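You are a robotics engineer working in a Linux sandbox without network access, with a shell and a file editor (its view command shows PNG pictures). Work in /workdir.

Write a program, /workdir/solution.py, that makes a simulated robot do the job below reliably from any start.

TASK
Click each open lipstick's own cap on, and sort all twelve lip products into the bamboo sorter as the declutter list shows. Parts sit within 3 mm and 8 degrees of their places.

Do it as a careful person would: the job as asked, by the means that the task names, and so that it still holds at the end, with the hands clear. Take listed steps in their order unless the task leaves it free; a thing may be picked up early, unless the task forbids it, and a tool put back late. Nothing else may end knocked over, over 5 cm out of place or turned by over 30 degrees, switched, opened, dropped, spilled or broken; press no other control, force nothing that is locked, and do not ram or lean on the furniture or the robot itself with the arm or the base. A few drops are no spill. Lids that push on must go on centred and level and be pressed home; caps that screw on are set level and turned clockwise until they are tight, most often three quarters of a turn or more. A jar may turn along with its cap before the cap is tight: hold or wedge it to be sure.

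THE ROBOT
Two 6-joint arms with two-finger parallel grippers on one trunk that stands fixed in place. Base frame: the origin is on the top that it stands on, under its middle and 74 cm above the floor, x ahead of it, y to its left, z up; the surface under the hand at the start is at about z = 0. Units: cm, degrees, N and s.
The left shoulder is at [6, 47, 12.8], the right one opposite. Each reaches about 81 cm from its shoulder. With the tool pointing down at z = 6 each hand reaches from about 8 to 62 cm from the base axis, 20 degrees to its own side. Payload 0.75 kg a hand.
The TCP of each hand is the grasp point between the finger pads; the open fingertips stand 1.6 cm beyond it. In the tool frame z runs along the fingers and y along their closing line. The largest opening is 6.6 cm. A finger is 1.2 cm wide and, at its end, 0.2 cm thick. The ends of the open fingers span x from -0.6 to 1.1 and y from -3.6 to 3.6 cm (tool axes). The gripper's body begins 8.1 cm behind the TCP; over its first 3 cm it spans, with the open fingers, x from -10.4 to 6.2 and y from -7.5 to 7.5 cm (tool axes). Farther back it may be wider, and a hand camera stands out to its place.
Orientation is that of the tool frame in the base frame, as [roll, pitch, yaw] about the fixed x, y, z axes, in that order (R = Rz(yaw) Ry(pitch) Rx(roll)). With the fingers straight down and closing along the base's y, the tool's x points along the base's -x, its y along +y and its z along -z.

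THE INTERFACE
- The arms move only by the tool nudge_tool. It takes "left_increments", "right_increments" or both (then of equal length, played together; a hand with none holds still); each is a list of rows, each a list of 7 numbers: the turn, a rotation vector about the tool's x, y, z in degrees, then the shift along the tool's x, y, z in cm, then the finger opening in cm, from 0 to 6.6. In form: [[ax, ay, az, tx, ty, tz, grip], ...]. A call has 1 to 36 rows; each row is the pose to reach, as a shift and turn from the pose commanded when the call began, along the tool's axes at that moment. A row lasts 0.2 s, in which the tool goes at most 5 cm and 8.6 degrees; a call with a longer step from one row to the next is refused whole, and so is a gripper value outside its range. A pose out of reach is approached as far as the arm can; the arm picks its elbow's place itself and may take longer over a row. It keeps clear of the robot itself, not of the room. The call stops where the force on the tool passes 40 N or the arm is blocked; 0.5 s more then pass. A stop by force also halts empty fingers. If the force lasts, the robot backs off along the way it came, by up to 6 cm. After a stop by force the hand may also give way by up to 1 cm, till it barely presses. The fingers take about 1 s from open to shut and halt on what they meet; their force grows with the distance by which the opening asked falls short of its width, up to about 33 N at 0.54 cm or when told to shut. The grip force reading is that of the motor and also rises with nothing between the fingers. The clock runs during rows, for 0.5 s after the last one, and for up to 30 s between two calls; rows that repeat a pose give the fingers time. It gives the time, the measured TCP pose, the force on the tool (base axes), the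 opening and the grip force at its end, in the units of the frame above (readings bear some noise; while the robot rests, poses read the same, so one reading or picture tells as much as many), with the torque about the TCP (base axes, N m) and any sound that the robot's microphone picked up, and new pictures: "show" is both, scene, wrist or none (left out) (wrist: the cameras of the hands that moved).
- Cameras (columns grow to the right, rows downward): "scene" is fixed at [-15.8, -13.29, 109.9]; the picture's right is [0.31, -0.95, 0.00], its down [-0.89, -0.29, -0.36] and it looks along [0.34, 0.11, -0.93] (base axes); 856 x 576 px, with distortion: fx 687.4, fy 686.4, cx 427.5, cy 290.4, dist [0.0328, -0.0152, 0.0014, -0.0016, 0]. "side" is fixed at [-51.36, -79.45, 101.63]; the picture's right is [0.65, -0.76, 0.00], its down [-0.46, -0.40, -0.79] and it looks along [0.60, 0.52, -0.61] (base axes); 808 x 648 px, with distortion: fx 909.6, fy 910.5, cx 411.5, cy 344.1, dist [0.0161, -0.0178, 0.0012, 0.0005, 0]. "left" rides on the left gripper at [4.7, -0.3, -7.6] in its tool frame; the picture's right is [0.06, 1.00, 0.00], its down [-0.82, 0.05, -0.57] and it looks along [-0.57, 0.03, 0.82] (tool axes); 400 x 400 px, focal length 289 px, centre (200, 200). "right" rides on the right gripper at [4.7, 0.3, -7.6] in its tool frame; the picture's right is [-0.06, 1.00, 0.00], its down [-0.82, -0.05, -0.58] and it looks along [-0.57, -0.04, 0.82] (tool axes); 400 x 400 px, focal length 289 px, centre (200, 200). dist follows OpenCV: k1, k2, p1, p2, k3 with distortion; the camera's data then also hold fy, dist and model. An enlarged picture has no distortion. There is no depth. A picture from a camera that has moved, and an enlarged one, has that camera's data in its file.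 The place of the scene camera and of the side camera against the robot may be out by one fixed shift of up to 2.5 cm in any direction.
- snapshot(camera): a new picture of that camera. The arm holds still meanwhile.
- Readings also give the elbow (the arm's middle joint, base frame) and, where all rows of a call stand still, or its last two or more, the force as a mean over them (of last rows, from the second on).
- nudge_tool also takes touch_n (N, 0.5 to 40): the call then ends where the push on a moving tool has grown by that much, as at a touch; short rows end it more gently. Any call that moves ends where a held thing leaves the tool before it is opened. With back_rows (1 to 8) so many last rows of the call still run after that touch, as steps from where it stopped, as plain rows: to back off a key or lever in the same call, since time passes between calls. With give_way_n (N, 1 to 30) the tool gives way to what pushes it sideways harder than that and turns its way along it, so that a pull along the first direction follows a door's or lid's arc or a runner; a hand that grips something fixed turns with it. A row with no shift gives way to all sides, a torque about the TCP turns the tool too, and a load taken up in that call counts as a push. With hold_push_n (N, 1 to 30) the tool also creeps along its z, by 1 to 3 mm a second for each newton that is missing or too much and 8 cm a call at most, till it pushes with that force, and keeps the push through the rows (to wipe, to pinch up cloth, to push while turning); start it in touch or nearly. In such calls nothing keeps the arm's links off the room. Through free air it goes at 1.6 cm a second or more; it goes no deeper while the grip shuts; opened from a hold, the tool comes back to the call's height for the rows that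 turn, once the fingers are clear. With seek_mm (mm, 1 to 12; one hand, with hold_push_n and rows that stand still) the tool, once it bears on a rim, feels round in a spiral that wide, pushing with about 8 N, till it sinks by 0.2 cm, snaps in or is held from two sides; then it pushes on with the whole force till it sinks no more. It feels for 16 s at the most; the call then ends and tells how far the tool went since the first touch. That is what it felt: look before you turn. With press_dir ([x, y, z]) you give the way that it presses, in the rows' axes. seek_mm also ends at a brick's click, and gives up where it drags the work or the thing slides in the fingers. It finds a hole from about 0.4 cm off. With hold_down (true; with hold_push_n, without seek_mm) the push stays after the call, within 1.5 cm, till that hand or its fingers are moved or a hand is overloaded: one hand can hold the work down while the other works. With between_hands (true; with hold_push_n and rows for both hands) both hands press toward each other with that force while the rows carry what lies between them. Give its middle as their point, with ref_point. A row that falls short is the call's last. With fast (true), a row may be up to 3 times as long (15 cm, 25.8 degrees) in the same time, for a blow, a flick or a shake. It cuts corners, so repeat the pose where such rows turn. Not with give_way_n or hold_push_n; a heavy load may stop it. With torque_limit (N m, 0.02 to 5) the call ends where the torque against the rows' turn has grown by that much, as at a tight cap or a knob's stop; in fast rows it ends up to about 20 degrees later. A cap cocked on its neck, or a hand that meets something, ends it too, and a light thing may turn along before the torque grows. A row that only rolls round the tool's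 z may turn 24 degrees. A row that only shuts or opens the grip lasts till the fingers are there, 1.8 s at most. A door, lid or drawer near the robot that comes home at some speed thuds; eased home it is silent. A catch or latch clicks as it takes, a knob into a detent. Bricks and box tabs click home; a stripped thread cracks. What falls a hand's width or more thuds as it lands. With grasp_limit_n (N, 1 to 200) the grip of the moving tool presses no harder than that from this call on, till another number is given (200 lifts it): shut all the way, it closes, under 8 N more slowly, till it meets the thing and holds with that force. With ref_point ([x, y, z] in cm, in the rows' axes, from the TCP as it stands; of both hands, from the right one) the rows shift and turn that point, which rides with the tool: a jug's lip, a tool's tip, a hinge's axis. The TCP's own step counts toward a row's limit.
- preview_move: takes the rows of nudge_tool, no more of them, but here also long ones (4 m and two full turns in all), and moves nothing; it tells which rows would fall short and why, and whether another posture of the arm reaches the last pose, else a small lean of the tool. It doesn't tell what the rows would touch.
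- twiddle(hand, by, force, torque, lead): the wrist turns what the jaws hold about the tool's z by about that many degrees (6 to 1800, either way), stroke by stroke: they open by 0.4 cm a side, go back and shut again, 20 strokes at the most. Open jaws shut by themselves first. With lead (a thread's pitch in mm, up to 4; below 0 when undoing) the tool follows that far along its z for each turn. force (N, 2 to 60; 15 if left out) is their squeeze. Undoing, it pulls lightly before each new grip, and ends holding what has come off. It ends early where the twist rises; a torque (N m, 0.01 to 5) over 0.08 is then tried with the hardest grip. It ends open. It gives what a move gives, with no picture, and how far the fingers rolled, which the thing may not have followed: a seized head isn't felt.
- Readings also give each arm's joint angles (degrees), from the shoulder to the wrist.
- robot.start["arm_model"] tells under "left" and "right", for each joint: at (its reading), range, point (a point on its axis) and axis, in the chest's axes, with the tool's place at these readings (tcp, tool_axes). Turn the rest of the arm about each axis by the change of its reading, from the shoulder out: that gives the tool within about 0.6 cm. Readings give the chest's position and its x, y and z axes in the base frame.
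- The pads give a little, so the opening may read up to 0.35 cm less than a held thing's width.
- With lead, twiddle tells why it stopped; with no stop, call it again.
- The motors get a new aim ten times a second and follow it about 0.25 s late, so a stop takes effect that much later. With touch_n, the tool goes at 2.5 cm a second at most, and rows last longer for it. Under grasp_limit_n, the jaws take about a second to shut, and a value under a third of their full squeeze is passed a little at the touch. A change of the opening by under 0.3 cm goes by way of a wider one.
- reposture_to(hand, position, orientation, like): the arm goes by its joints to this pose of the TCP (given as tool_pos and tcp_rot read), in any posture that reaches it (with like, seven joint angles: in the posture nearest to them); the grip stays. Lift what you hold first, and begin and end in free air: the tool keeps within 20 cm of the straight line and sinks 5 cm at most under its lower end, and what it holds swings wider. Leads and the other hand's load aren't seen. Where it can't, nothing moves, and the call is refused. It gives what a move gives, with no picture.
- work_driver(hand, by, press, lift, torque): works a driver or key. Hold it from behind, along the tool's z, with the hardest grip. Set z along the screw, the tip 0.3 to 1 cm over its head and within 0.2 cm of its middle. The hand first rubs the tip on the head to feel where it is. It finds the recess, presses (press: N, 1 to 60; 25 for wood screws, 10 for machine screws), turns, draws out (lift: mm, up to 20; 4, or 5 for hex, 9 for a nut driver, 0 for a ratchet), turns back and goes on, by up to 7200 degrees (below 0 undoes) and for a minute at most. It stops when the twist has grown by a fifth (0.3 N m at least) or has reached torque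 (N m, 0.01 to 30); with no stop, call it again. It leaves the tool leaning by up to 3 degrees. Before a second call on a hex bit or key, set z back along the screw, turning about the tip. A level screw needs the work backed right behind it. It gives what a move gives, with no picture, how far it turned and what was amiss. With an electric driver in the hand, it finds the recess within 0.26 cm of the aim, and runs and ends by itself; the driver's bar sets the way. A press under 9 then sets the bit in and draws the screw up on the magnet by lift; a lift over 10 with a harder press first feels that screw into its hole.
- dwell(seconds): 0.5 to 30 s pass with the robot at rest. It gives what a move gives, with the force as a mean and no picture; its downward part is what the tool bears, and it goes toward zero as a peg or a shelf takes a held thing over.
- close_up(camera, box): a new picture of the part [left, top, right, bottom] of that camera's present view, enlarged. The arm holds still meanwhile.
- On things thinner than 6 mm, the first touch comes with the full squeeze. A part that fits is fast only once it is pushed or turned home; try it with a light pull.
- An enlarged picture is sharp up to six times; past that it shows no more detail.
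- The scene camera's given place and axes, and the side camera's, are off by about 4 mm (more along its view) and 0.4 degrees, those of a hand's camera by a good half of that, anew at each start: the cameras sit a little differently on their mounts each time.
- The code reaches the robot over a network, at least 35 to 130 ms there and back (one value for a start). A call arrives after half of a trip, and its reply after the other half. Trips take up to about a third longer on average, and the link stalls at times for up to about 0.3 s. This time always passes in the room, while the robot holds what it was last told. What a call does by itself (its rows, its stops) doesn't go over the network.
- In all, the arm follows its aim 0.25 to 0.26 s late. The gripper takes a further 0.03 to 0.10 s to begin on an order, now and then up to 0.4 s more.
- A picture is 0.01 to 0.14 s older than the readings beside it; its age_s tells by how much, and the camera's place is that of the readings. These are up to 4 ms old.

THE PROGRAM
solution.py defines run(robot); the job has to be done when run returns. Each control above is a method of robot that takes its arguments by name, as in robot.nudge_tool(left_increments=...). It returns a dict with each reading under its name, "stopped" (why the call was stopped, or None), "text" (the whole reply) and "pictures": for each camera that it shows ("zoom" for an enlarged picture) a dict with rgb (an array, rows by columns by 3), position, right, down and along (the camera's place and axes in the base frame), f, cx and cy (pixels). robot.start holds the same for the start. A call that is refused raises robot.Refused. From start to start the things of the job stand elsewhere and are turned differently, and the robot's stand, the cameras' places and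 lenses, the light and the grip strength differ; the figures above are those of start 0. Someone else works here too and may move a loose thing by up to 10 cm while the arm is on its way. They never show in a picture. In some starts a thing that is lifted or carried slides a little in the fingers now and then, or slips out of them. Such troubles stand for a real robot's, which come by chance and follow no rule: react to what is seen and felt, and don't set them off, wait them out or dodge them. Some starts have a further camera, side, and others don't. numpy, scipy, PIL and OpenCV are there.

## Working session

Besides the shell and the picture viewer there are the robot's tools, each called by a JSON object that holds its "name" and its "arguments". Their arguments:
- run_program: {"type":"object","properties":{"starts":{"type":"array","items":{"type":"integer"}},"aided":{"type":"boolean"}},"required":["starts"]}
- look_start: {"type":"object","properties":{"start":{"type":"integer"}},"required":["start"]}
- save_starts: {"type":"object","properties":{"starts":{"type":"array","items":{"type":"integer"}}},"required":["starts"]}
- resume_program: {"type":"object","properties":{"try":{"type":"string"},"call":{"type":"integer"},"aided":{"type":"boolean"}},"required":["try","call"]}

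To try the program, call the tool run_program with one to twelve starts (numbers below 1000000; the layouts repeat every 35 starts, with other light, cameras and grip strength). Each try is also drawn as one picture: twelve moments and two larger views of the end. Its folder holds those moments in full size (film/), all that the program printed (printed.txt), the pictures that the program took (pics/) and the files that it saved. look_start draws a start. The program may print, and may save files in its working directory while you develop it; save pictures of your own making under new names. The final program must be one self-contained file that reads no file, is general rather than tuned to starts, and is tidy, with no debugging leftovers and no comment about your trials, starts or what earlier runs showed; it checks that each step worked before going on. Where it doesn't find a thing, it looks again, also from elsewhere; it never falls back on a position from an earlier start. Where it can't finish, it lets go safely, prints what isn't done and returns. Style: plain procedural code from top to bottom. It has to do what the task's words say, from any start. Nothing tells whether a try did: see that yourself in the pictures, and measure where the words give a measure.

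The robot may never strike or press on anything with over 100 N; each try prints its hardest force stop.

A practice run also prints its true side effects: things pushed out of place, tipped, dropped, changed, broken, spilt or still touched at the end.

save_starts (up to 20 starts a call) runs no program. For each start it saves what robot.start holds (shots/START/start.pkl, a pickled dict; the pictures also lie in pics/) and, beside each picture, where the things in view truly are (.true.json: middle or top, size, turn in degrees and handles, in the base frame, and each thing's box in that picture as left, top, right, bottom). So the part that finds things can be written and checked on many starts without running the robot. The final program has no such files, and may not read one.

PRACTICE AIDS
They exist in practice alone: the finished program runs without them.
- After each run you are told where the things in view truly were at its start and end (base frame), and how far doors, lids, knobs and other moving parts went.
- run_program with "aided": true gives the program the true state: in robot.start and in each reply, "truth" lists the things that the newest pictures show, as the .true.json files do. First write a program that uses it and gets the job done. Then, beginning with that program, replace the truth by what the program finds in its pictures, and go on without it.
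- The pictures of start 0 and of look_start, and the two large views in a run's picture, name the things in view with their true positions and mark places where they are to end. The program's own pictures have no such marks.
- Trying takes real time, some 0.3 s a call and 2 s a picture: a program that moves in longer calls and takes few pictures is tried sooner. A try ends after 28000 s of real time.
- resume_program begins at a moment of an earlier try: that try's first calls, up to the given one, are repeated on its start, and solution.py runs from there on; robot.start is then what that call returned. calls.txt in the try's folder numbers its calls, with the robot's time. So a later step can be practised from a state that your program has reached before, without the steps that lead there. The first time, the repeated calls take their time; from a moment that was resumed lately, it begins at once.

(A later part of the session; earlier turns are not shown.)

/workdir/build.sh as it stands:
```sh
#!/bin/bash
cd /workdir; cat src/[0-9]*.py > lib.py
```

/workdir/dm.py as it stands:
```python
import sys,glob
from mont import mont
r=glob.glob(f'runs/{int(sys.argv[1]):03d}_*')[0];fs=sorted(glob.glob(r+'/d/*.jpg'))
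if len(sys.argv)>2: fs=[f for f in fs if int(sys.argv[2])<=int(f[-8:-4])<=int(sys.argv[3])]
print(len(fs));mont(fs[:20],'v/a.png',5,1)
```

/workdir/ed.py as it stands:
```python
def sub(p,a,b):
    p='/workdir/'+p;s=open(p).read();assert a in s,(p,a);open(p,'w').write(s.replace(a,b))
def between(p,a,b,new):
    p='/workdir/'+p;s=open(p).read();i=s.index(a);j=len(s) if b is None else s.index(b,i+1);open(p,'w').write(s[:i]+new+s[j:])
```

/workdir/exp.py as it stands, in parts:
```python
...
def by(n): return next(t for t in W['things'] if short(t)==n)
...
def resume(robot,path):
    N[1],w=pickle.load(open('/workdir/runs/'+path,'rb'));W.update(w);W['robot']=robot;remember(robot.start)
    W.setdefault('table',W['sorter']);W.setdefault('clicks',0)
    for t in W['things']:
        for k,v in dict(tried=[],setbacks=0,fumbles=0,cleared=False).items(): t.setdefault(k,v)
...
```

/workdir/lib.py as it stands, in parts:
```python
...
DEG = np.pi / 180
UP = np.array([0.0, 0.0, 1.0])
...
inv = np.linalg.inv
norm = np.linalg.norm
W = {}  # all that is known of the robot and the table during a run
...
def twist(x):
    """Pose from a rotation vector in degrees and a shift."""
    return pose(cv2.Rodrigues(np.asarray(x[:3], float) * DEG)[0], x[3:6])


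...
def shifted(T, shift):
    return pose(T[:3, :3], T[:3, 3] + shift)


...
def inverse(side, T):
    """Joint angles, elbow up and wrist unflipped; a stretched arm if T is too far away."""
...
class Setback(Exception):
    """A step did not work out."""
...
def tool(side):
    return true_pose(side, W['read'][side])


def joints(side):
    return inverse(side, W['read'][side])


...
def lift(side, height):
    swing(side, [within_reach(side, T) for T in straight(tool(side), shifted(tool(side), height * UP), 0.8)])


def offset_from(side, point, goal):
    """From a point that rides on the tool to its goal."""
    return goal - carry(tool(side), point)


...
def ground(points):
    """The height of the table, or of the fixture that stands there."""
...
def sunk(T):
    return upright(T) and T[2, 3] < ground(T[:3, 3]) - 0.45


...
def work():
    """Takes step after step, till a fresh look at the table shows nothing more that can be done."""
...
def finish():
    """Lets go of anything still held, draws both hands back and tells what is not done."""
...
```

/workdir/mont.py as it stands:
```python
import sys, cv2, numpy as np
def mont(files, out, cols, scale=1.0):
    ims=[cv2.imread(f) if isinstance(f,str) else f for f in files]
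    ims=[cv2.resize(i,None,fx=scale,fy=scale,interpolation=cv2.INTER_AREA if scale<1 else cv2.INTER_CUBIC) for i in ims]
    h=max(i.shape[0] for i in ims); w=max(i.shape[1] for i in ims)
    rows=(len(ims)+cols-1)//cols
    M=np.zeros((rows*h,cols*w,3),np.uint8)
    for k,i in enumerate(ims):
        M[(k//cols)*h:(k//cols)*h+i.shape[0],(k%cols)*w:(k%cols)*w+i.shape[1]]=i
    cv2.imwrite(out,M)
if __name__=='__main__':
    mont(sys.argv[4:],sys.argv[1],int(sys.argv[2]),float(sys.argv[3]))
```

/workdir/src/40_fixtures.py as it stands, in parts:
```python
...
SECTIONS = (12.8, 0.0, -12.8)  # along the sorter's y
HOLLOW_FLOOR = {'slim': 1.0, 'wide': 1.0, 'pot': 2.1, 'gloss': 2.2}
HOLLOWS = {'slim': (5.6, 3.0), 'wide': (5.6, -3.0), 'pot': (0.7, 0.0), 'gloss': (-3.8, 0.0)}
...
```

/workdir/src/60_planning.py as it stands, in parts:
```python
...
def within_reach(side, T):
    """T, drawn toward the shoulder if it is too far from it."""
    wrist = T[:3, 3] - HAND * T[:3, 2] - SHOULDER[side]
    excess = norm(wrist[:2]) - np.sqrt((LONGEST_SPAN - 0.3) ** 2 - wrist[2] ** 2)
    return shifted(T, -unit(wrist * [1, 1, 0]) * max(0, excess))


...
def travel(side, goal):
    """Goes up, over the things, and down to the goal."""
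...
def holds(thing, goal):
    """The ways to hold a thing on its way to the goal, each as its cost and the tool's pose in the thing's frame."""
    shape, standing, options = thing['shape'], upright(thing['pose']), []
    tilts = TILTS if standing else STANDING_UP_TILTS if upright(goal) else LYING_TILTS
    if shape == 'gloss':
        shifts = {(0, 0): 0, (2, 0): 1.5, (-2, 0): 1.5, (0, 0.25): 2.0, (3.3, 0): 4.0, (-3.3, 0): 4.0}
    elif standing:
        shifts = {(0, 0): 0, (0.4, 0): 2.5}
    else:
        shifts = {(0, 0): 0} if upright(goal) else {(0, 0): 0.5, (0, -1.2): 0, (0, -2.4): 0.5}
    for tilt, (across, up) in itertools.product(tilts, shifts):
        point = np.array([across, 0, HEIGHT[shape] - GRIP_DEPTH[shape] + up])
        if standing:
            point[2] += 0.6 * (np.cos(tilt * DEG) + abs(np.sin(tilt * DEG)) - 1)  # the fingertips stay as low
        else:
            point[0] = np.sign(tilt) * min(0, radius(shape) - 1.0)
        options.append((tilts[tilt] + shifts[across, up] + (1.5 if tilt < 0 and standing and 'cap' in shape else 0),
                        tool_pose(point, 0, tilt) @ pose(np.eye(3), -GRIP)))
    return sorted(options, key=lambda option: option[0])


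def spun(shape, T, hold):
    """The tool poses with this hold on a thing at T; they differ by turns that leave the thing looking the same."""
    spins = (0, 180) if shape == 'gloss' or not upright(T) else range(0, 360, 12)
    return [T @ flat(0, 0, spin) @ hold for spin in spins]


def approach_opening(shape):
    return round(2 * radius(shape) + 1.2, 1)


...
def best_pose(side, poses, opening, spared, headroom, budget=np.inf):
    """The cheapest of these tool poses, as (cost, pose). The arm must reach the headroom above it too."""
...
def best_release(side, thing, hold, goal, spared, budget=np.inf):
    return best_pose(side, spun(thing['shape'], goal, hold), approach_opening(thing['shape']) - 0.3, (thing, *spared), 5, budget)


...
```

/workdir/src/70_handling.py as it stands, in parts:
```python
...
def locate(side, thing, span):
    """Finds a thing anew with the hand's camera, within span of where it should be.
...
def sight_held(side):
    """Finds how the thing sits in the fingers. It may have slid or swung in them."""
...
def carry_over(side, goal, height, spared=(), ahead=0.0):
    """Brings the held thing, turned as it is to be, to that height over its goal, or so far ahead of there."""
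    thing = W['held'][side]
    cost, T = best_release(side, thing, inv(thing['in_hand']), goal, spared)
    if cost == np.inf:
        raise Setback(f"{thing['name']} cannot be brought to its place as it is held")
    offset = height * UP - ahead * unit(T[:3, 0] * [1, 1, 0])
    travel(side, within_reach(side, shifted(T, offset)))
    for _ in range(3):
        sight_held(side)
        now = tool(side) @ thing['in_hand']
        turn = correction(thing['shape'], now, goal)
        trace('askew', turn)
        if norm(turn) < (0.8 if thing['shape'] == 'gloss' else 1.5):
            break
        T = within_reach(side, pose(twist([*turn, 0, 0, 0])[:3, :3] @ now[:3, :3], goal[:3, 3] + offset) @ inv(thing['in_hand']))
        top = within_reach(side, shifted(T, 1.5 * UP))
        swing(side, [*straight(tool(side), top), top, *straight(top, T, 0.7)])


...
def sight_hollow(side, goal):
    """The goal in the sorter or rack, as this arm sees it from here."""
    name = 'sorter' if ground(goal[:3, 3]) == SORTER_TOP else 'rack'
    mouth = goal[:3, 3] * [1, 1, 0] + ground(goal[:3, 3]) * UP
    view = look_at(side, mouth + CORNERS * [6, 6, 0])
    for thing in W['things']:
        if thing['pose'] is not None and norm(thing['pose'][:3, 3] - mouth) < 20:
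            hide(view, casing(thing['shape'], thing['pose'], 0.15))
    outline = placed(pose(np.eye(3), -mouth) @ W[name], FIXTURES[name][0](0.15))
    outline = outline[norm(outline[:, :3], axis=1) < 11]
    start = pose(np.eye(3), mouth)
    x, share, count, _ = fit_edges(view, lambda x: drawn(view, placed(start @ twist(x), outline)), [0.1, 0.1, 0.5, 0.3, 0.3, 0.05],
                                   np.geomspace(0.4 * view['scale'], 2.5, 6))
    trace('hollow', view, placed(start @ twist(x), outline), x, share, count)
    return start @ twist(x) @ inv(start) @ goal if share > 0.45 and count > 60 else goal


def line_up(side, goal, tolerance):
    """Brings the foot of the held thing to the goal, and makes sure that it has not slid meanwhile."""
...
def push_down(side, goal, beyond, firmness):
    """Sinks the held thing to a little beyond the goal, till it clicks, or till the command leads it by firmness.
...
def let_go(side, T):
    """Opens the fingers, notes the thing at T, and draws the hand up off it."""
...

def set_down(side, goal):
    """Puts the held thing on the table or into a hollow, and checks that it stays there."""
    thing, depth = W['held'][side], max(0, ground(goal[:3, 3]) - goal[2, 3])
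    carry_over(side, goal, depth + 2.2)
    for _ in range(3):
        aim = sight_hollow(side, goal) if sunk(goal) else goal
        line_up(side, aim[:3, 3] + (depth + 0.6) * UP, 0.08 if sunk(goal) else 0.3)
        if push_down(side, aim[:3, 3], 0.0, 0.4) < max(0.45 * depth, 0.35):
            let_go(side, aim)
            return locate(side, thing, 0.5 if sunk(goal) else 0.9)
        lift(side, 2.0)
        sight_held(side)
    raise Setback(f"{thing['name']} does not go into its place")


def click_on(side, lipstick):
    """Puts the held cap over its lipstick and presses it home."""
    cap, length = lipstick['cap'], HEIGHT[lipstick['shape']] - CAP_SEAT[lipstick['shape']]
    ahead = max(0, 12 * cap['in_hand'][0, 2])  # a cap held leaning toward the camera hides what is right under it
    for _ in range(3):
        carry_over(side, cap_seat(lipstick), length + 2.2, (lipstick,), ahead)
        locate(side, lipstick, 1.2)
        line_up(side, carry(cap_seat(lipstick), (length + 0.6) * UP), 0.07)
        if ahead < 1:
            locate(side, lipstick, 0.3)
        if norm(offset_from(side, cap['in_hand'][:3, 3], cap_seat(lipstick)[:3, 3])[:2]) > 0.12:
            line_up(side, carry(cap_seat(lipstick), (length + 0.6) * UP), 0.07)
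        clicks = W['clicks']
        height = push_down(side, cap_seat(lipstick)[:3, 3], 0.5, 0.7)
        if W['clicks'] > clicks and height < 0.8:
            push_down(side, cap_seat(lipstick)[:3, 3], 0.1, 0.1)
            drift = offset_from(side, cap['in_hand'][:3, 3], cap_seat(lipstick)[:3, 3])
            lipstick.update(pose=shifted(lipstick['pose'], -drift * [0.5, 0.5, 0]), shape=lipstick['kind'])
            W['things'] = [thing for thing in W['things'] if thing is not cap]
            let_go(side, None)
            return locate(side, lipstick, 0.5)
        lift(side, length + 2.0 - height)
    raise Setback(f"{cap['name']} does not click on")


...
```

View /workdir/v/a.png

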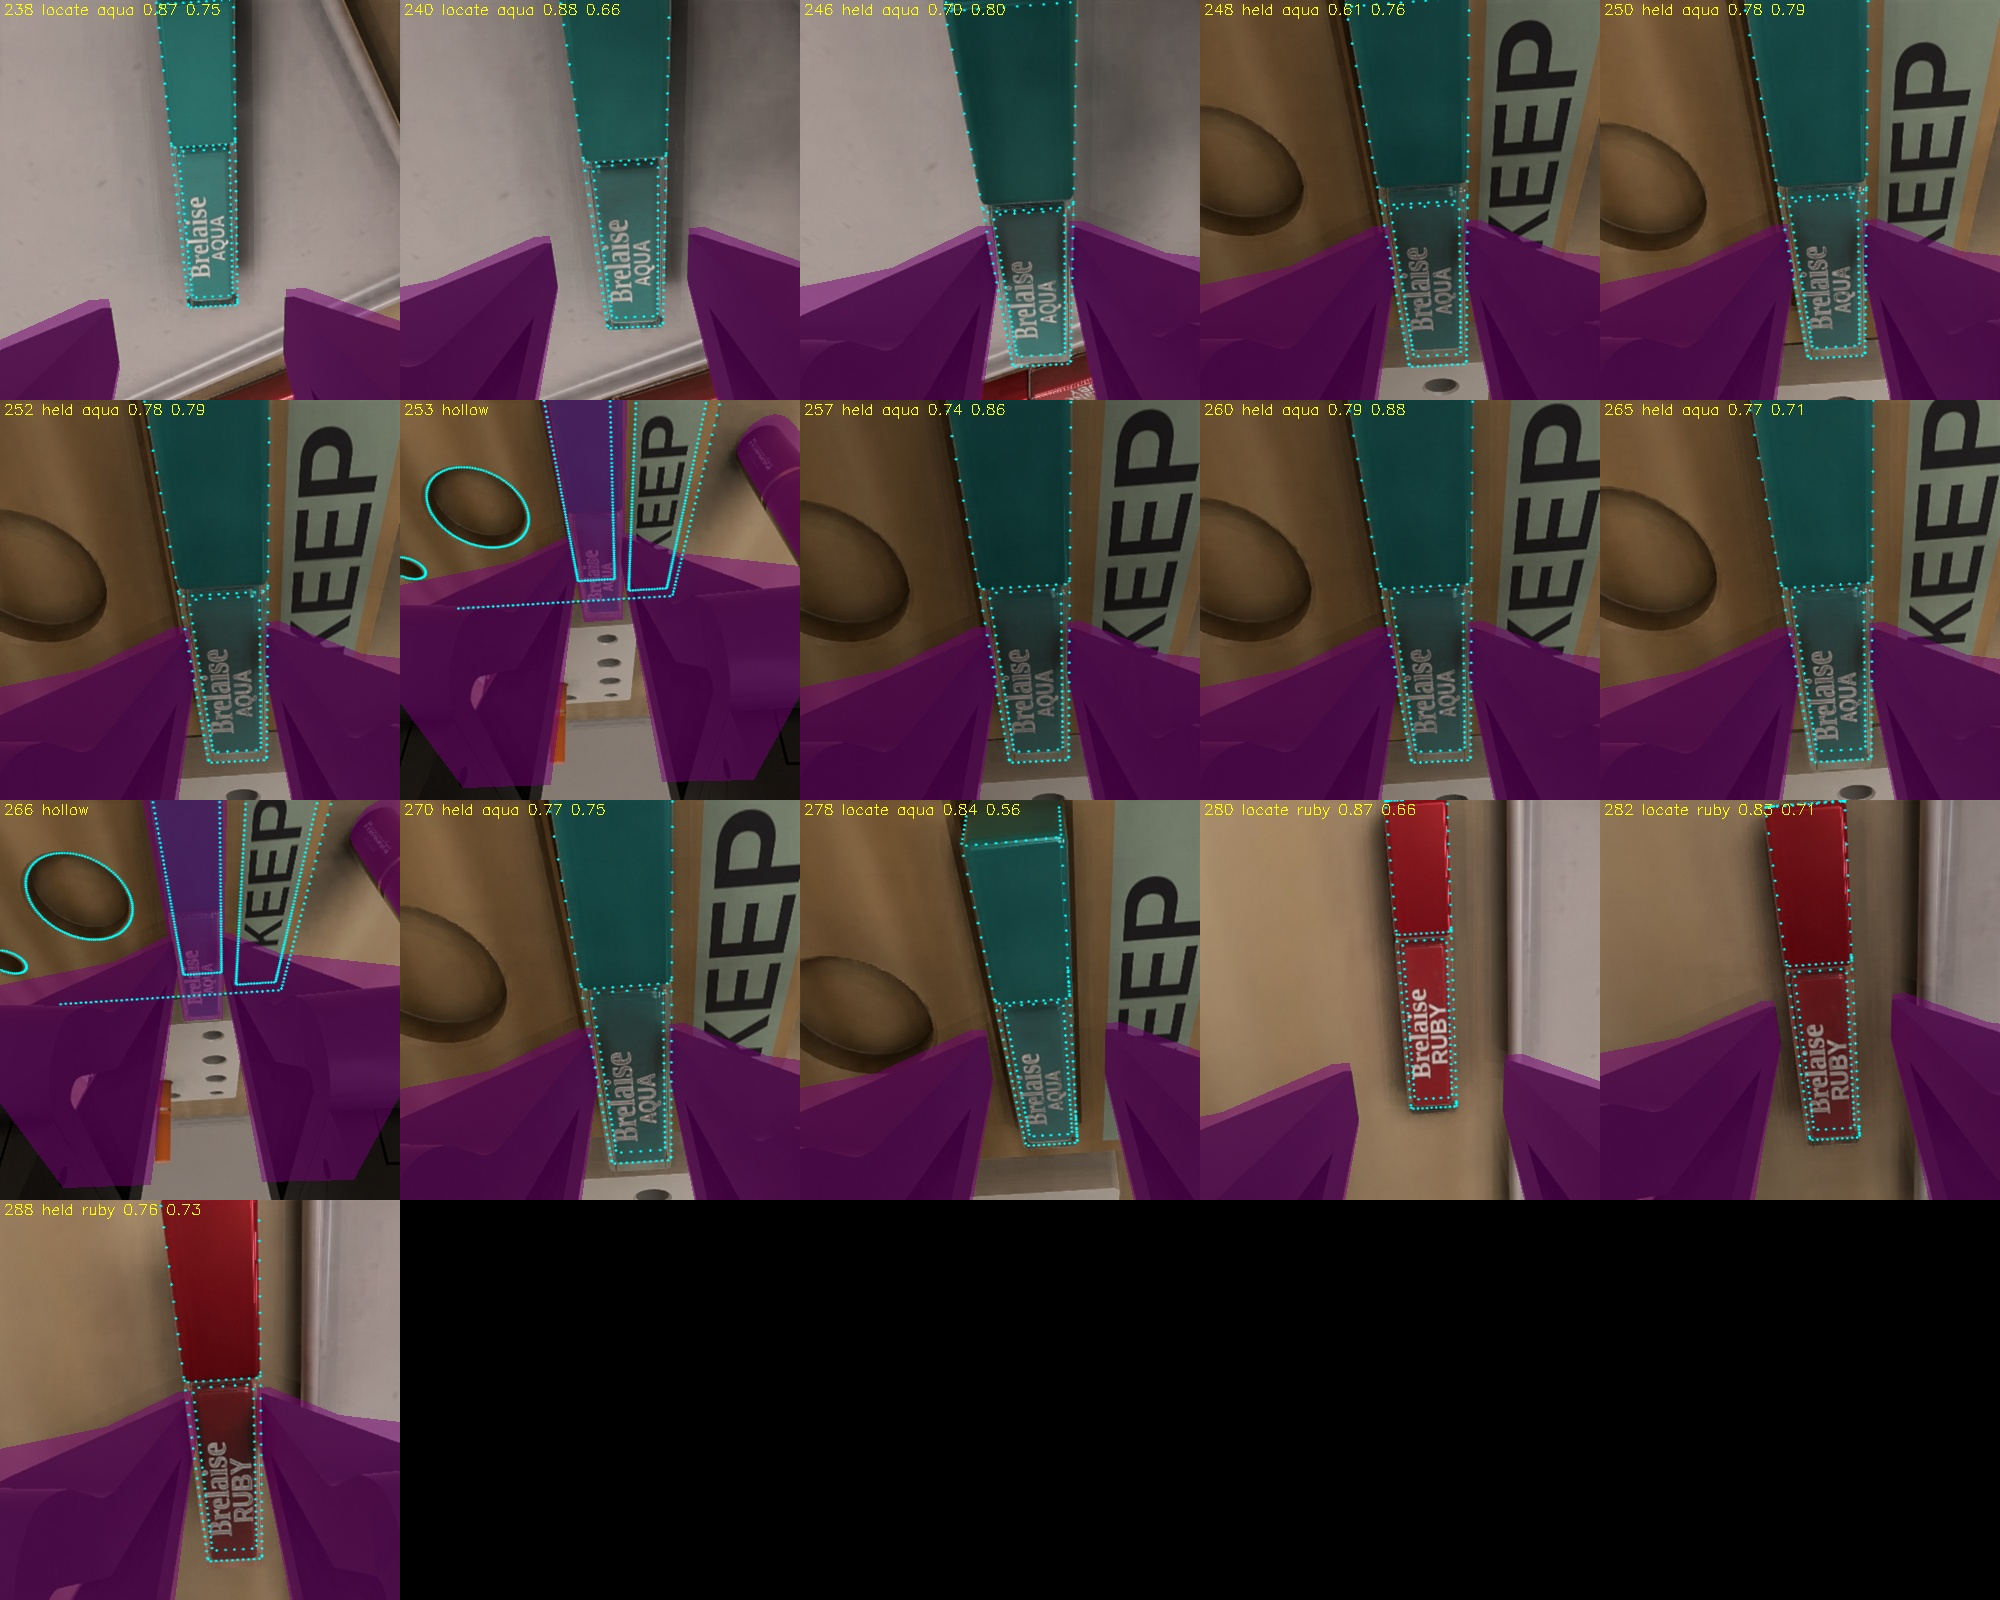

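```bash
cd /workdir && cat > /tmp/e.py <<'EOF'
from ed import *
sub('src/40_fixtures.py',"'gloss': 2.2}","'gloss': 2.35}")
sub('src/60_planning.py',"shifts = {(0, 0): 0, (2, 0): 1.5, (-2, 0): 1.5, (0, 0.25): 2.0, (3.3, 0): 4.0, (-3.3, 0): 4.0}",
 "shifts = {(-0.8, 0): 0, (-2, 0): 1.2, (1, 0): 1.5, (-0.8, 0.25): 2.0, (2.2, 0): 3.0, (-3.3, 0): 4.0, (3.3, 0): 4.5}")
sub('src/60_planning.py',"""    return best_pose(side, spun(thing['shape'], goal, hold), approach_opening(thing['shape']) - 0.3, (thing, *spared), 5, budget)
""","""    \"\"\"The best tool pose for letting go at the goal, as (cost, pose). A thing that has slid may be let go a little higher.\"\"\"
    poses = [shifted(T, 0.3 * UP * (thing['pose'] is None)) for T in spun(thing['shape'], goal, hold)]
    return best_pose(side, poses, approach_opening(thing['shape']) - 0.3, (thing, *spared), 5, budget)
""")
sub('src/70_handling.py',"""        if norm(turn) < (0.8 if thing['shape'] == 'gloss' else 1.5):
""","""        if norm(turn * ([0.6, 0.6, 2.2] if thing['shape'] == 'gloss' else 1)) < 1.5:
""")
sub('src/70_handling.py',"""    return start @ twist(x) @ inv(start) @ goal if share > 0.45 and count > 60 else goal
""","""    if share < 0.4 or count < 40:
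        raise Setback(f'the {name} is not where it was')
    return start @ twist(x) @ inv(start) @ goal
""")
between('src/70_handling.py',"def set_down(","def click_on(",'''def set_down(side, goal):
    """Puts the held thing on the table or into a hollow, and checks that it stays there."""
    thing, depth = W['held'][side], max(0, ground(goal[:3, 3]) - goal[2, 3])
    for _ in range(3):
        carry_over(side, goal, depth + 2.0)
        aim = sight_hollow(side, goal) if sunk(goal) else goal
        line_up(side, aim[:3, 3] + (depth + 0.6) * UP, 0.08 if sunk(goal) else 0.3)
        if sunk(goal):
            aim = sight_hollow(side, goal)
            if norm(offset_from(side, thing['in_hand'][:3, 3], aim[:3, 3])[:2]) > 0.13:
                line_up(side, aim[:3, 3] + (depth + 0.6) * UP, 0.08)
        if push_down(side, aim[:3, 3], 0.0, 0.4) < max(0.45 * depth, 0.35):
            let_go(side, aim)
            return locate(side, thing, 0.5 if sunk(goal) else 0.9)
        lift(side, 2.0)
        sight_held(side)
    raise Setback(f"{thing['name']} does not go into its place")


''')
sub('src/70_handling.py',"""    travel(side, within_reach(side, shifted(T, offset)))
    for _ in range(3):
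""","""    if norm(tool(side)[:3, 3] - T[:3, 3] - offset) > 2.5:
        travel(side, within_reach(side, shifted(T, offset)))
    for _ in range(3):
""")
EOF
python3 /tmp/e.py && cat >> exp.py <<'EOF'
JL=open('joints.txt','w');_play=lib.play
def play(side,aims,**k):
    try: return _play(side,aims,**k)
    finally: print(N[1],side,sys._getframe(1).f_code.co_name,LAST.get('time_s'),*np.round(np.r_[inverse(side,W['aim'][side])/DEG,joints(side)/DEG,LAST.get(side+'_contact_force',[0,0,0]),W['width'][side]],2),file=JL,flush=True)
import sys
lib.play=play
class Enough(Exception): pass
def limit(seconds=1e9,setbacks=99):
    old=lib.trace;n=[0]
    def t(what,*a):
        old(what,*a);n[0]+=what=='setback'
        if what=='step' and (time.time()-T0>seconds or n[0]>=setbacks): raise Enough
    lib.trace=t
EOF
./build.sh && cat > solution.py <<'EOF'
import sys; sys.path.insert(0,'/workdir')
from exp import *
def run(robot):
    resume(robot,'025_start0/s278.pkl');by('aqua')['pose'][2,3]=2.35
    limit(1500,4)
    try: work();finish()
    except Enough: pass
EOF
```

```text
(no output)
```

{"name": "resume_program", "arguments": {"try": "025_start0", "call": 278}}

```text
start 0: the program ran to its end; ended at 976 s after 368 calls; force stops 0; side effects: none; picture: runs/026_start0/film.png
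truly, at the start (base frame, cm): slim wine lipstick middle [35.6, 28.4, 4.8], turned -90.0 degrees; slim sand lipstick middle [35.6, 37.6, 4.8], turned -90.0 degrees; slim tangerine lipstick middle [30.4, 33.0, 4.8], turned -90.0 degrees; toffee lipstick middle [17.7, 10.8, 3.4], turned 48.0 degrees; magenta lipstick middle [13.7, 2.3, 3.4], turned -98.0 degrees; grape lipstick middle [52.8, 23.8, 3.4], turned -66.0 degrees; lemon balm pot middle [47.5, -47.5, 1.2], turned -102.0 degrees; blueberry balm pot middle [36.7, -41.9, 1.6], turned -96.0 degrees; lime balm pot middle [18.4, -27.7, 1.2], turned 84.0 degrees; square aqua gloss middle [32.2, -28.2, 1.3], turned 148.0 degrees; square ruby gloss middle [43.3, -34.8, 0.9], turned -92.0 degrees; square amber gloss middle [16.5, -18.1, 0.9], turned -110.0 degrees; slim wine lipstick cap middle [31.2, 41.8, 2.1], turned -115.0 degrees; slim sand lipstick cap middle [20.9, 25.2, 2.1], turned -24.0 degrees; slim tangerine lipstick cap middle [41.6, 9.5, 2.1], turned -146.0 degrees; toffee lipstick cap middle [14.8, 19.7, 1.9], turned -140.0 degrees
truly, at the end (base frame, cm): slim wine lipstick middle [44.8, 10.7, 0.7], turned 155.0 degrees; slim sand lipstick middle [35.6, 37.6, 4.8], turned -90.0 degrees; slim tangerine lipstick middle [30.4, 32.9, 4.8], turned -90.0 degrees; toffee lipstick middle [35.0, 8.0, 4.2], turned 65.0 degrees; magenta lipstick middle [34.9, -4.8, 4.2], turned -129.0 degrees; grape lipstick middle [52.8, 23.9, 3.4], turned -67.0 degrees; lemon balm pot middle [30.2, 10.9, 3.3], turned -58.0 degrees; blueberry balm pot middle [30.1, -1.7, 3.3], turned -55.0 degrees; lime balm pot middle [30.1, -14.5, 3.3], turned 102.0 degrees; square aqua gloss middle [25.6, 10.9, 3.2], turned -91.0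 degrees; square ruby gloss middle [25.5, -1.9, 3.2], turned -90.0 degrees; square amber gloss middle [25.5, -14.5, 3.2], turned -90.0 degrees; slim wine lipstick cap middle [45.9, 13.0, 0.7], turned -27.0 degrees; slim sand lipstick cap middle [35.6, 37.6, 7.4], turned -37.0 degrees; slim tangerine lipstick cap middle [30.4, 32.9, 7.4], turned -110.0 degrees; toffee lipstick cap middle [35.0, 8.0, 6.2], turned -123.0 degrees
Setback: the KEEP balm pot cannot be brought to its place as it is held
Setback: the KEEP balm pot cannot be brought to its place as it is held
Setback: the KEEP balm pot does not go into its place
Setback: the KEEP slim lipstick is not where it was
```

```bash
cd /workdir; cat runs/026_start0/log.txt | cut -c1-170 | grep -v "push\|width" | head -190
```

```text
[278|146] == plan ruby 0.33 right tilt 0.00 heading 88.29 [ 43.29 -35.22   2.5 ] -> [25.53 -1.8   2.35]
[280|154] locate ruby 0.87 0.68 [ 43.06 -34.78   0.  ] moved [-0.25 -0.    0.  ]
[282|158] locate ruby 0.84 0.68 [ 43.08 -34.86  -0.  ] moved [ 0.03 -0.09 -0.  ]
[285|163] grip [-0.06 -0.06 -0.08] [-0.35  0.19  0.47]
[288|169] held ruby 0.74 0.75 change [ 0.91 -1.75  0.23  0.03 -0.01 -0.23]
[290|181] held ruby 0.61 0.73 change [-0.05 -1.86  0.02 -0.    0.    0.1 ]
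[290|181] askew [-1.28 -0.36 -0.01]
[291|181] hollow [ 0.11  0.06 -0.03  0.1   0.03  0.03] 0.86 233
[294|188] held ruby 0.57 0.77 change [ 0.01 -0.6  -0.04  0.01  0.   -0.05]
[294|188] lined up [ 0.03  0.04 -0.08]
[295|189] hollow [ 0.08  0.08 -0.25  0.14  0.07  0.03] 0.93 232
[303|203] locate ruby 0.83 0.78 [25.51 -1.93  2.38] moved [-0.15 -0.2   0.  ]
[303|203] == plan amber 0.05 right tilt 0.00 heading 70.49 [ 16.33 -18.52   2.5 ] -> [ 25.53 -14.6    2.35]
[305|211] locate amber 0.78 0.73 [ 16.46 -18.04  -0.  ] moved [-0.02  0.05 -0.  ]
[307|214] locate amber 0.84 0.69 [ 16.46 -18.14  -0.  ] moved [-0.  -0.1 -0. ]
[310|220] grip [-0.09  0.01  0.01] [0.03 0.51 0.94]
[313|226] held amber 0.80 0.73 change [ 0.12 -0.35  0.96 -0.1  -0.01  0.1 ]
[315|233] held amber 0.60 0.71 change [ 0.27 -0.4  -0.09 -0.01  0.    0.03]
[315|233] askew [0.06 0.34 0.2 ]
[316|235] hollow [-0.01  0.1  -0.25  0.    0.04 -0.06] 0.85 210
[319|241] held amber 0.63 0.75 change [ 0.27  0.22 -0.27  0.01 -0.01 -0.03]
[319|241] lined up [0.04 0.06 0.02]
[320|242] hollow [ 0.05  0.09 -0.28 -0.02 -0.02 -0.04] 0.90 212
[327|252] locate amber 0.74 0.77 [ 25.4  -14.52   2.31] moved [-0.11  0.1   0.  ]
[327|253] == plan lemon 2.82 right tilt 22.00 heading -0.00 [ 47.6  -47.55   3.19] -> [30.03 11.    2.1 ]
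[329|262] locate lemon 0.96 0.54 [ 47.63 -47.66   0.  ] moved [-0.02 -0.11  0.  ]
[331|265] locate lemon 0.85 0.40 [ 47.68 -47.69   0.  ] moved [ 0.05 -0.03  0.  ]
[334|271] grip [ 0.05  0.06 -0.09] [ 0.34 -0.41 -0.02]
[337|277] held lemon 0.89 0.86 change [ 0.14 -1.48 -0.07  0.12 -0.02 -0.74]
[340|292] held lemon 0.87 0.77 change [-0.06  1.52  0.03 -0.01 -0.    0.01]
[340|292] askew [ 1.77 -1.31  0.  ]
[342|296] held lemon 0.87 0.80 change [ 0.04  0.17 -0.01  0.    0.   -0.  ]
[342|296] askew [ 1.01 -0.42  0.  ]
[343|297] hollow [ 0.08 -0.08  0.42  0.44 -0.1   0.17] 0.83 151
[347|306] held lemon 0.88 0.81 change [ 0.09 -0.01 -0.03 -0.    0.    0.  ]
[347|306] lined up [ 0.09 -0.05 -0.15]
[348|307] hollow [ 0.12 -0.08  0.42  0.46 -0.1   0.18] 0.77 167
[353|315] held lemon 0.88 0.77 change [-0.7  -0.21  0.22  0.01 -0.01 -0.03]
[353|315] setback the KEEP balm pot cannot be brought to its place as it is held
[358|324] held lemon 0.85 0.75 change [ 0.46 -0.72 -0.16 -0.    0.01 -0.01]
[368|355] fixture sorter 0.92 [29.34 -1.8 ]
[368|355] fixture rack 0.81 [30.44 30.75]
[368|355] fixture tray 0.76 [ 30.66 -33.08]
[368|355] fixture list 0.61 [45.82 -0.65]
[368|359] checked wine:73 toffee:78 lemon:97held aqua:64 sand:42 magenta:81 blueberry:94 ruby:72 tangerine:87 grape:88 lime:95 amber:61
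[368|359] == plan lemon 0.01 right -> [15.5 -5.   0. ]
[371|382] held lemon 0.94 0.82 change [-0.2  -2.53  0.04  0.05 -0.01  0.31]
[371|382] askew [-1.86  0.2   0.  ]
[373|387] held lemon 0.94 0.81 change [-0.04 -0.04  0.01 -0.   -0.    0.02]
[373|387] askew [ 0.54 -0.11  0.  ]
[375|391] held lemon 0.95 0.78 change [ 0.29 -0.61 -0.09  0.01  0.    0.  ]
[375|391] lined up [-0.12 -0.   -0.01]
[382|401] locate lemon 0.98 0.72 [15.55 -4.68  0.  ] moved [0.05 0.32 0.  ]
[382|401] == plan lemon 0.38 left tilt 0.00 heading -84.00 [15.59 -5.02  2.95] -> [30.04 11.    2.1 ]
[386|420] locate lemon 0.97 0.49 [15.21 -4.91  0.  ] moved [-0.34 -0.23 -0.  ]
[388|424] locate lemon 0.92 0.64 [15.28 -4.78  0.  ] moved [ 0.06  0.12 -0.  ]
[391|430] grip [-0.02  0.17 -0.07] [ 0.11  0.74 -0.12]
[394|435] held lemon 0.58 0.95 change [ -3.62 -49.25  -1.71   0.16   0.    -0.43]
[394|435] setback the KEEP balm pot cannot be brought to its place as it is held
[397|443] held lemon 0.86 0.73 change [-0.69 13.46 -0.25  0.21 -0.03  0.13]
[409|478] fixture sorter 0.90 [29.34 -1.8 ]
[409|478] fixture rack 0.81 [30.44 30.75]
[409|478] fixture tray 0.75 [ 30.66 -33.08]
[409|479] fixture list 0.61 [45.82 -0.65]
[409|482] checked wine:74 toffee:78 lemon:97held aqua:64 sand:43 magenta:81 blueberry:94 ruby:72 tangerine:87 grape:88 lime:95 amber:62
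[409|483] == plan lemon 0.61 left -> [11.  14.5  0. ]
[412|508] held lemon 0.95 0.74 change [-0.4   0.4  -0.3  -0.02  0.02  0.03]
[412|508] askew [-0.    0.61  0.  ]
[414|511] held lemon 0.96 0.80 change [-0.12 -0.37 -0.09  0.01 -0.01 -0.04]
[414|511] lined up [ 0.12  0.04 -0.17]
[417|516] held lemon 0.95 0.75 change [-0.17  0.06 -0.13 -0.    0.    0.02]
[418|518] held lemon 0.95 0.72 change [-0.31  0.07 -0.23  0.01  0.   -0.01]
[418|518] askew [ 0.34  1.01 -0.  ]
[421|524] held lemon 0.95 0.77 change [ 0.09 -0.12  0.07  0.01  0.   -0.04]
[421|524] lined up [ 0.04  0.12 -0.2 ]
[425|530] held lemon 0.96 0.75 change [ 0.44  0.31  0.33  0.2   0.01 -0.11]
[426|531] held lemon 0.96 0.89 change [ 0.29 -0.25  0.58  0.09 -0.01 -0.12]
[426|531] askew [ 0.62  1.56 -0.  ]
[428|535] held lemon 0.95 0.84 change [ 0.24 -0.13  0.65  0.   -0.02 -0.01]
[428|535] askew [-1.17  0.1   0.  ]
[430|538] held lemon 0.95 0.78 change [ 0.12  0.08  0.1   0.01  0.01 -0.03]
[430|538] lined up [ 0.14  0.05 -0.13]
[434|545] held lemon 0.97 0.95 change [ 0.73  2.03  0.49  0.16 -0.03  0.22]
[434|545] setback the KEEP balm pot does not go into its place
[437|552] held lemon 0.98 0.99 change [ 0.16 -0.45  0.12  0.01  0.   -0.04]
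[450|591] fixture sorter 0.91 [29.34 -1.8 ]
[450|591] fixture rack 0.81 [30.44 30.75]
[450|591] fixture tray 0.76 [ 30.66 -33.08]
[450|591] fixture list 0.61 [45.82 -0.65]
[450|594] checked wine:73 toffee:78 lemon:97held aqua:64 sand:42 magenta:80 blueberry:94 ruby:72 tangerine:87 grape:88 lime:95 amber:62
[450|595] == plan lemon 1.14 left -> [11.  14.5  0. ]
[453|620] held lemon 0.98 0.97 change [-0.11  0.11  0.21 -0.02 -0.    0.03]
[453|620] askew [-0.41  0.13  0.  ]
[455|623] held lemon 0.97 0.92 change [ 0.33 -0.48  0.22  0.01 -0.01 -0.06]
[455|623] lined up [ 0.16 -0.07 -0.04]
[461|633] locate lemon 0.98 0.55 [11.04 14.3   0.  ] moved [ 0.04 -0.2   0.  ]
[461|634] == plan lemon 0.51 left tilt 12.00 heading -84.00 [11.05 14.16  3.11] -> [30.04 11.    2.1 ]
[463|643] locate lemon 0.89 0.69 [11.2  14.24  0.  ] moved [ 0.16 -0.06  0.  ]
[465|646] locate lemon 0.87 0.66 [11.18 14.25  0.  ] moved [-0.02  0.01 -0.  ]
[467|650] grip [-0.01  0.09 -0.03] [0.06 0.32 0.07]
[470|656] held lemon 0.84 0.87 change [-0.38  0.03  0.07  0.08 -0.01 -0.2 ]
[472|664] held lemon 0.88 0.79 change [ 0.61  0.61 -0.13 -0.02  0.02  0.03]
[472|664] askew [-0.14 -1.04  0.  ]
[473|666] hollow [-0.01 -0.08 -0.21  0.02 -0.08  0.02] 0.89 206
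[476|672] held lemon 0.86 0.75 change [ 1.41  1.51 -0.27  0.    0.03  0.16]
[476|672] lined up [ 0.   -0.02  0.16]
[477|673] hollow [-0.02 -0.06 -0.23 -0.05 -0.06  0.02] 0.85 209
[485|687] locate lemon 0.89 0.44 [30.22 10.85  2.12] moved [ 0.22 -0.09  0.  ]
[485|687] == plan blueberry 0.35 right tilt 0.00 heading 12.00 [ 37.14 -41.92   3.35] -> [30.04 -1.8   2.1 ]
[488|699] locate blueberry 0.94 0.55 [ 36.73 -41.8    0.4 ] moved [-0.06  0.2  -0.  ]
[490|703] locate blueberry 0.96 0.53 [ 36.61 -42.05   0.4 ] moved [-0.13 -0.25  0.  ]
[492|707] grip [-0.08 -0.02 -0.07] [0.17 0.65 0.25]
[495|712] held blueberry 0.94 0.93 change [-0.16 -0.51 -0.05  0.06 -0.02 -0.44]
[497|723] held blueberry 0.96 0.86 change [-0.42  0.6   0.03 -0.   -0.01 -0.  ]
[497|723] askew [ 0.63 -1.07  0.  ]
[498|724] hollow [-0.04 -0.21 -0.17  0.2  -0.02  0.18] 0.84 433
[502|733] held blueberry 0.96 0.88 change [ 0.01 -0.17  0.02  0.    0.   -0.  ]
[502|733] lined up [ 0.03 -0.05  0.01]
[503|734] hollow [-0.03 -0.22 -0.1   0.23 -0.01  0.18] 0.83 405
[511|748] locate blueberry 0.95 0.58 [30.35 -1.7   2.28] moved [0.07 0.11 0.  ]
[511|748] == plan lime 0.08 right tilt 0.00 heading 24.00 [ 18.75 -27.58   2.95] -> [ 30.04 -14.6    2.1 ]
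[513|756] locate lime 0.95 0.87 [ 18.27 -27.69   0.  ] moved [-0.16  0.04  0.  ]
[515|759] locate lime 0.94 0.69 [ 18.31 -27.71   0.  ] moved [ 0.05 -0.03  0.  ]
[518|765] grip [-0.05 -0.09 -0.03] [0.43 0.39 0.42]
[521|772] held lime 0.91 0.78 change [ 0.66  1.33  0.   -0.04 -0.   -0.1 ]
[523|781] held lime 0.92 0.87 change [-0.18  0.17  0.03  0.01 -0.01 -0.01]
[523|781] askew [ 0.3  -0.58  0.  ]
[524|782] hollow [-0.05 -0.26 -0.08  0.04 -0.04  0.05] 0.80 357
[528|791] held lime 0.93 0.90 change [-0.29 -0.12  0.06  0.   -0.01  0.  ]
[528|791] lined up [-0.01 -0.05 -0.04]
[529|792] hollow [ 0.08 -0.2  -0.04  0.05 -0.07  0.11] 0.78 346
[537|806] locate lime 0.94 0.52 [ 30.19 -14.5    2.21] moved [0.09 0.17 0.  ]
[537|806] == plan toffee 0.13 left tilt 0.00 heading -72.00 [17.76 10.38  6.9 ] -> [34.94  8.    1.  ]
[540|822] locate toffee 0.79 0.58 [17.66 10.72  0.  ] moved [0.01 0.   0.  ]
[542|825] locate toffee 0.83 0.67 [17.67 10.77 -0.  ] moved [ 0.01  0.05 -0.  ]
[545|831] grip [-0.03  0.03  0.01] [-0.09  0.37  0.56]
[548|837] held toffee 0.71 0.90 change [ 0.38 -0.75 -0.11  0.07  0.    0.06]
[550|847] held toffee 0.69 0.84 change [ 0.04  0.17 -0.01  0.   -0.    0.  ]
[550|847] askew [-0.81 -0.56  0.  ]
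[551|848] hollow [ 0.    0.    0.16  0.06 -0.01  0.07] 0.89 155
[553|853] held toffee 0.68 0.77 change [-0.05 -0.01  0.    0.    0.   -0.  ]
[553|853] lined up [ 0.03 -0.02  0.14]
[554|854] hollow [-0.    0.01  0.26  0.05  0.01  0.11] 0.93 148
[563|869] locate toffee 0.67 0.57 [35.    8.01  1.11] moved [0.01 0.   0.  ]
[563|869] == plan magenta 0.32 right tilt 12.00 heading 84.00 [13.69  2.3   7.06] -> [34.94 -4.8   1.  ]
[567|887] locate magenta 0.91 0.70 [13.94  2.26 -0.  ] moved [ 0.27  0.1  -0.  ]
[569|890] locate magenta 0.91 0.63 [13.97  2.25 -0.  ] moved [ 0.03 -0.01 -0.  ]
[573|897] grip [-0.01 -0.12  0.07] [ 0.43 -0.23  0.09]
[576|903] held magenta 0.86 0.77 change [ 0.5  -0.56 -0.12 -0.07 -0.03  0.17]
[578|915] held magenta 0.89 0.73 change [-0.12  0.49  0.04  0.   -0.   -0.  ]
[578|915] askew [ 0.74 -0.36  0.  ]
[579|916] hollow [ 0.06  0.    0.3   0.17 -0.07  0.19] 0.93 182
[582|924] held magenta 0.89 0.73 change [ 0.11  0.05 -0.05 -0.01  0.    0.01]
[582|924] lined up [ 0.1  -0.08 -0.03]
[583|926] hollow [ 0.06  0.    0.3   0.17 -0.08  0.18] 0.90 167
[592|941] locate magenta 0.90 0.70 [34.96 -4.92  1.18] moved [-0.15 -0.04  0.  ]
[592|950] == plan wine 0.00 left tilt 0.00 heading -35.96 [35.92 28.22  8.7 ] -> [34.95 14.    1.  ]
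[595|970] locate wine 0.73 0.72 [35.63 28.42  0.7 ] moved [-0.01 -0.   -0.  ]
[597|973] locate wine 0.78 0.72 [35.61 28.42  0.7 ] moved [-0.01 -0.01 -0.  ]
[600|979] grip [ 0.1  -0.01  0.  ] [ 0.1  -1.02  0.01]
[603|987] held wine 0.55 0.88 change [ -0.86 -28.62  -0.48  -1.2    0.1    0.7 ]
[605|999] held wine 0.71 0.87 change [ 0.05 -0.71  0.8  -0.16 -0.05  0.16]
[605|999] askew [ 0.03  0.52 -0.  ]
[606|1000] hollow [ 0.   -0.02 -0.43 -0.02 -0.03  0.01] 0.71 75
[609|1008] held wine 0.77 0.78 change [ 0.18 26.15  0.    0.81 -0.   -1.2 ]
[614|1023] held wine 0.79 0.87 change [ 0.26  0.47  0.01  0.04 -0.01 -0.04]
[617|1032] held wine 0.79 0.81 change [ 0.06  0.46  0.02 -0.02  0.    0.04]
[617|1032] lined up [0.01 0.05 0.04]
[618|1033] hollow [-0.01 -0.02 -0.01  0.13  0.02 -0.05] 0.92 61
[621|1041] held wine 0.79 0.81 change [ 0.03 -0.28 -0.    0.01 -0.   -0.02]
[621|1041] lined up [-0.09 -0.   -0.12]
[632|1066] locate wine 0.05 0.26 [35.22 14.19  0.95] moved [ 0.14  0.17 -0.  ]
[632|1066] setback the KEEP slim lipstick is not where it was
[646|1095] fixture sorter 0.85 [29.34 -1.8 ]
[646|1095] fixture rack 0.83 [30.44 30.75]
[646|1095] fixture tray 0.76 [ 30.66 -33.08]
[646|1099] fixture list 0.26 [47.32  0.3 ]
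[646|1101] checked wine:73NONE toffee:70 lemon:95 aqua:64 sand:43 magenta:77 blueberry:97 ruby:71 tangerine:87 grape:88 lime:94 amber:61
[646|1105] found scene wine:72L toffee:70 lemon:95 aqua:64 sand:43 magenta:77 blueberry:97 ruby:71 tangerine:87 grape:88 lime:94 amber:61
```

```bash
cd /workdir && python3 dm.py 26 595 650; awk -F'[][|]' '$2>=621' runs/026_start0/log.txt | cut -c1-200 | head -14; awk '$1>=601 && $1<=632' runs/026_start0/joints.txt
```

```text
12
[621|1041] held wine 0.79 0.81 change [ 0.03 -0.28 -0.    0.01 -0.   -0.02]
[621|1041] lined up [-0.09 -0.   -0.12]
[622|1043] push [-0.05  0.   -2.29] 0.00
[623|1045] push [ 0.04  0.01 -1.86] 0.00
[624|1047] push [ 0.05  0.06 -1.41] 0.00
[625|1049] push [-0.2   0.04 -1.19] 0.21
[626|1051] push [-0.64 -0.16 -0.79] 0.23
[627|1053] push [-0.9  -0.29 -0.51] 0.38
[628|1056] push [-1.25 -0.42 -0.11] 0.40
[629|1059] push [-1.41 -0.5   0.16] 0.35
[632|1066] locate wine 0.05 0.26 [35.22 14.19  0.95] moved [ 0.14  0.17 -0.  ]
[632|1066] setback the KEEP slim lipstick is not where it was
[646|1095] fixture sorter 0.85 [29.34 -1.8 ]
[646|1095] fixture rack 0.83 [30.44 30.75]
601 left set_opening 927.4 -32.08 3.48 113.1 -1.18 60.76 3.87 -32.07 3.55 113.54 -1.08 60.57 3.85 0.7 -1.4 5.6 1.31
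602 left swing 928.9 -32.08 0.1 109.73 -1.15 66.51 3.77 -32.05 1.52 110.64 -1.19 66.4 3.92 1.2 -1.0 -4.3 1.31
604 left swing 934.6 -38.69 25.65 75.15 -24.23 92.97 -54.55 -38.82 25.83 75.5 -24.26 92.69 -54.67 0.6 -0.3 2.0 1.31
607 left close_in 936.7 -38.55 26.14 76.29 -24.17 91.53 -53.76 -38.72 26.19 76.73 -24.24 91.24 -53.84 1.5 0.1 3.0 1.31
608 left close_in 938.4 -38.49 26.24 76.25 -24.15 91.51 -53.68 -38.62 26.42 76.69 -24.24 91.24 -53.68 0.4 0.4 1.9 1.31
610 left close_in 940.7 -34.81 31.89 70.29 -23.24 93.23 -50.51 -35.03 31.95 70.97 -23.3 93.15 -50.83 -3.5 3.0 2.4 1.31
611 left close_in 942.4 -34.65 32.38 69.57 -23.2 93.51 -50.46 -34.95 32.27 69.86 -23.25 93.35 -50.87 -2.1 0.2 5.3 1.31
612 left close_in 944.2 -34.59 31.93 70.85 -23.17 92.77 -50.07 -34.75 31.91 71.05 -23.1 92.92 -50.27 -4.4 1.9 4.7 1.31
613 left close_in 946.0 -34.72 32.06 70.61 -23.2 92.82 -50.23 -35.0 32.25 70.7 -23.03 92.99 -50.68 -3.8 1.3 3.3 1.31
615 left close_in 948.3 -34.65 32.04 70.6 -23.18 92.87 -50.18 -34.92 32.32 70.33 -23.1 93.03 -50.63 0.3 -1.4 6.4 1.31
616 left close_in 950.1 -34.61 31.85 70.99 -23.17 92.7 -50.06 -34.86 32.11 70.81 -23.06 92.84 -50.38 -0.2 -1.3 4.3 1.31
619 left close_in 952.1 -34.47 31.97 70.82 -23.13 92.8 -49.96 -34.79 32.14 70.85 -23.03 92.8 -50.29 -0.8 0.1 4.9 1.31
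620 left close_in 953.9 -34.39 32.13 70.52 -23.12 92.95 -49.94 -34.63 32.29 70.36 -23.0 93.18 -50.28 -3.2 0.3 5.1 1.31
622 left sink 954.8 -34.4 32.37 71.1 -23.1 92.21 -49.63 -34.71 32.36 71.01 -22.92 92.28 -50.06 0.8 -0.9 5.5 1.31
623 left sink 955.6 -34.4 32.63 71.63 -23.09 91.48 -49.32 -34.77 32.59 71.5 -22.95 91.73 -49.65 -1.7 -0.9 6.7 1.31
624 left sink 956.4 -34.4 32.9 72.15 -23.09 90.75 -49.01 -34.83 32.9 71.85 -22.93 91.14 -49.36 -0.9 -0.4 8.9 1.31
625 left sink 957.1 -34.4 33.19 72.65 -23.08 90.03 -48.7 -34.65 33.0 72.0 -22.86 90.56 -48.92 1.2 -0.7 11.0 1.31
626 left sink 957.9 -34.43 33.32 73.41 -23.1 89.19 -48.38 -33.98 32.97 72.77 -23.05 89.39 -48.19 9.5 -2.9 14.1 1.31
627 left sink 958.6 -34.56 33.43 74.22 -23.14 88.3 -48.13 -33.61 32.94 73.31 -23.09 88.61 -47.93 7.4 -1.4 15.5 1.3
628 left sink 959.4 -34.7 33.57 74.97 -23.19 87.43 -47.9 -33.24 32.93 73.97 -23.04 87.47 -47.76 9.9 -0.5 16.0 1.3
629 left sink 960.2 -34.83 33.56 75.49 -23.24 86.91 -47.82 -33.06 32.94 74.38 -22.99 86.82 -47.69 12.1 -2.7 17.3 1.3
630 left set_opening 962.0 -34.83 33.56 75.49 -23.24 86.91 -47.82 -32.88 32.88 74.41 -23.11 86.87 -47.63 -1.2 -0.8 -0.1 2.31
631 left swing 964.0 -33.05 29.17 69.59 -23.41 93.2 -50.35 -32.92 27.76 75.81 -23.53 87.86 -49.45 0.2 -0.9 -4.3 2.31
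```

View /workdir/v/a.png

```text
read_image /workdir/v/a.png failed: ret.returncode=1, ret.stderr=b'convert: the picture is 11185x4671 pixels; each side may be at most 4096\n'
```

```bash
cd /workdir && sed -i "s#'/d/\*.jpg'#'/d/[0-9]*.jpg'#" dm.py && python3 dm.py 26 595 650; cat mont.py
```

```text
11
import sys, cv2, numpy as np
def mont(files, out, cols, scale=1.0):
    ims=[cv2.imread(f) if isinstance(f,str) else f for f in files]
    ims=[cv2.resize(i,None,fx=scale,fy=scale,interpolation=cv2.INTER_AREA if scale<1 else cv2.INTER_CUBIC) for i in ims]
    h=max(i.shape[0] for i in ims); w=max(i.shape[1] for i in ims)
    rows=(len(ims)+cols-1)//cols
    M=np.zeros((rows*h,cols*w,3),np.uint8)
    for k,i in enumerate(ims):
        M[(k//cols)*h:(k//cols)*h+i.shape[0],(k%cols)*w:(k%cols)*w+i.shape[1]]=i
    cv2.imwrite(out,M)
if __name__=='__main__':
    mont(sys.argv[4:],sys.argv[1],int(sys.argv[2]),float(sys.argv[3]))
```

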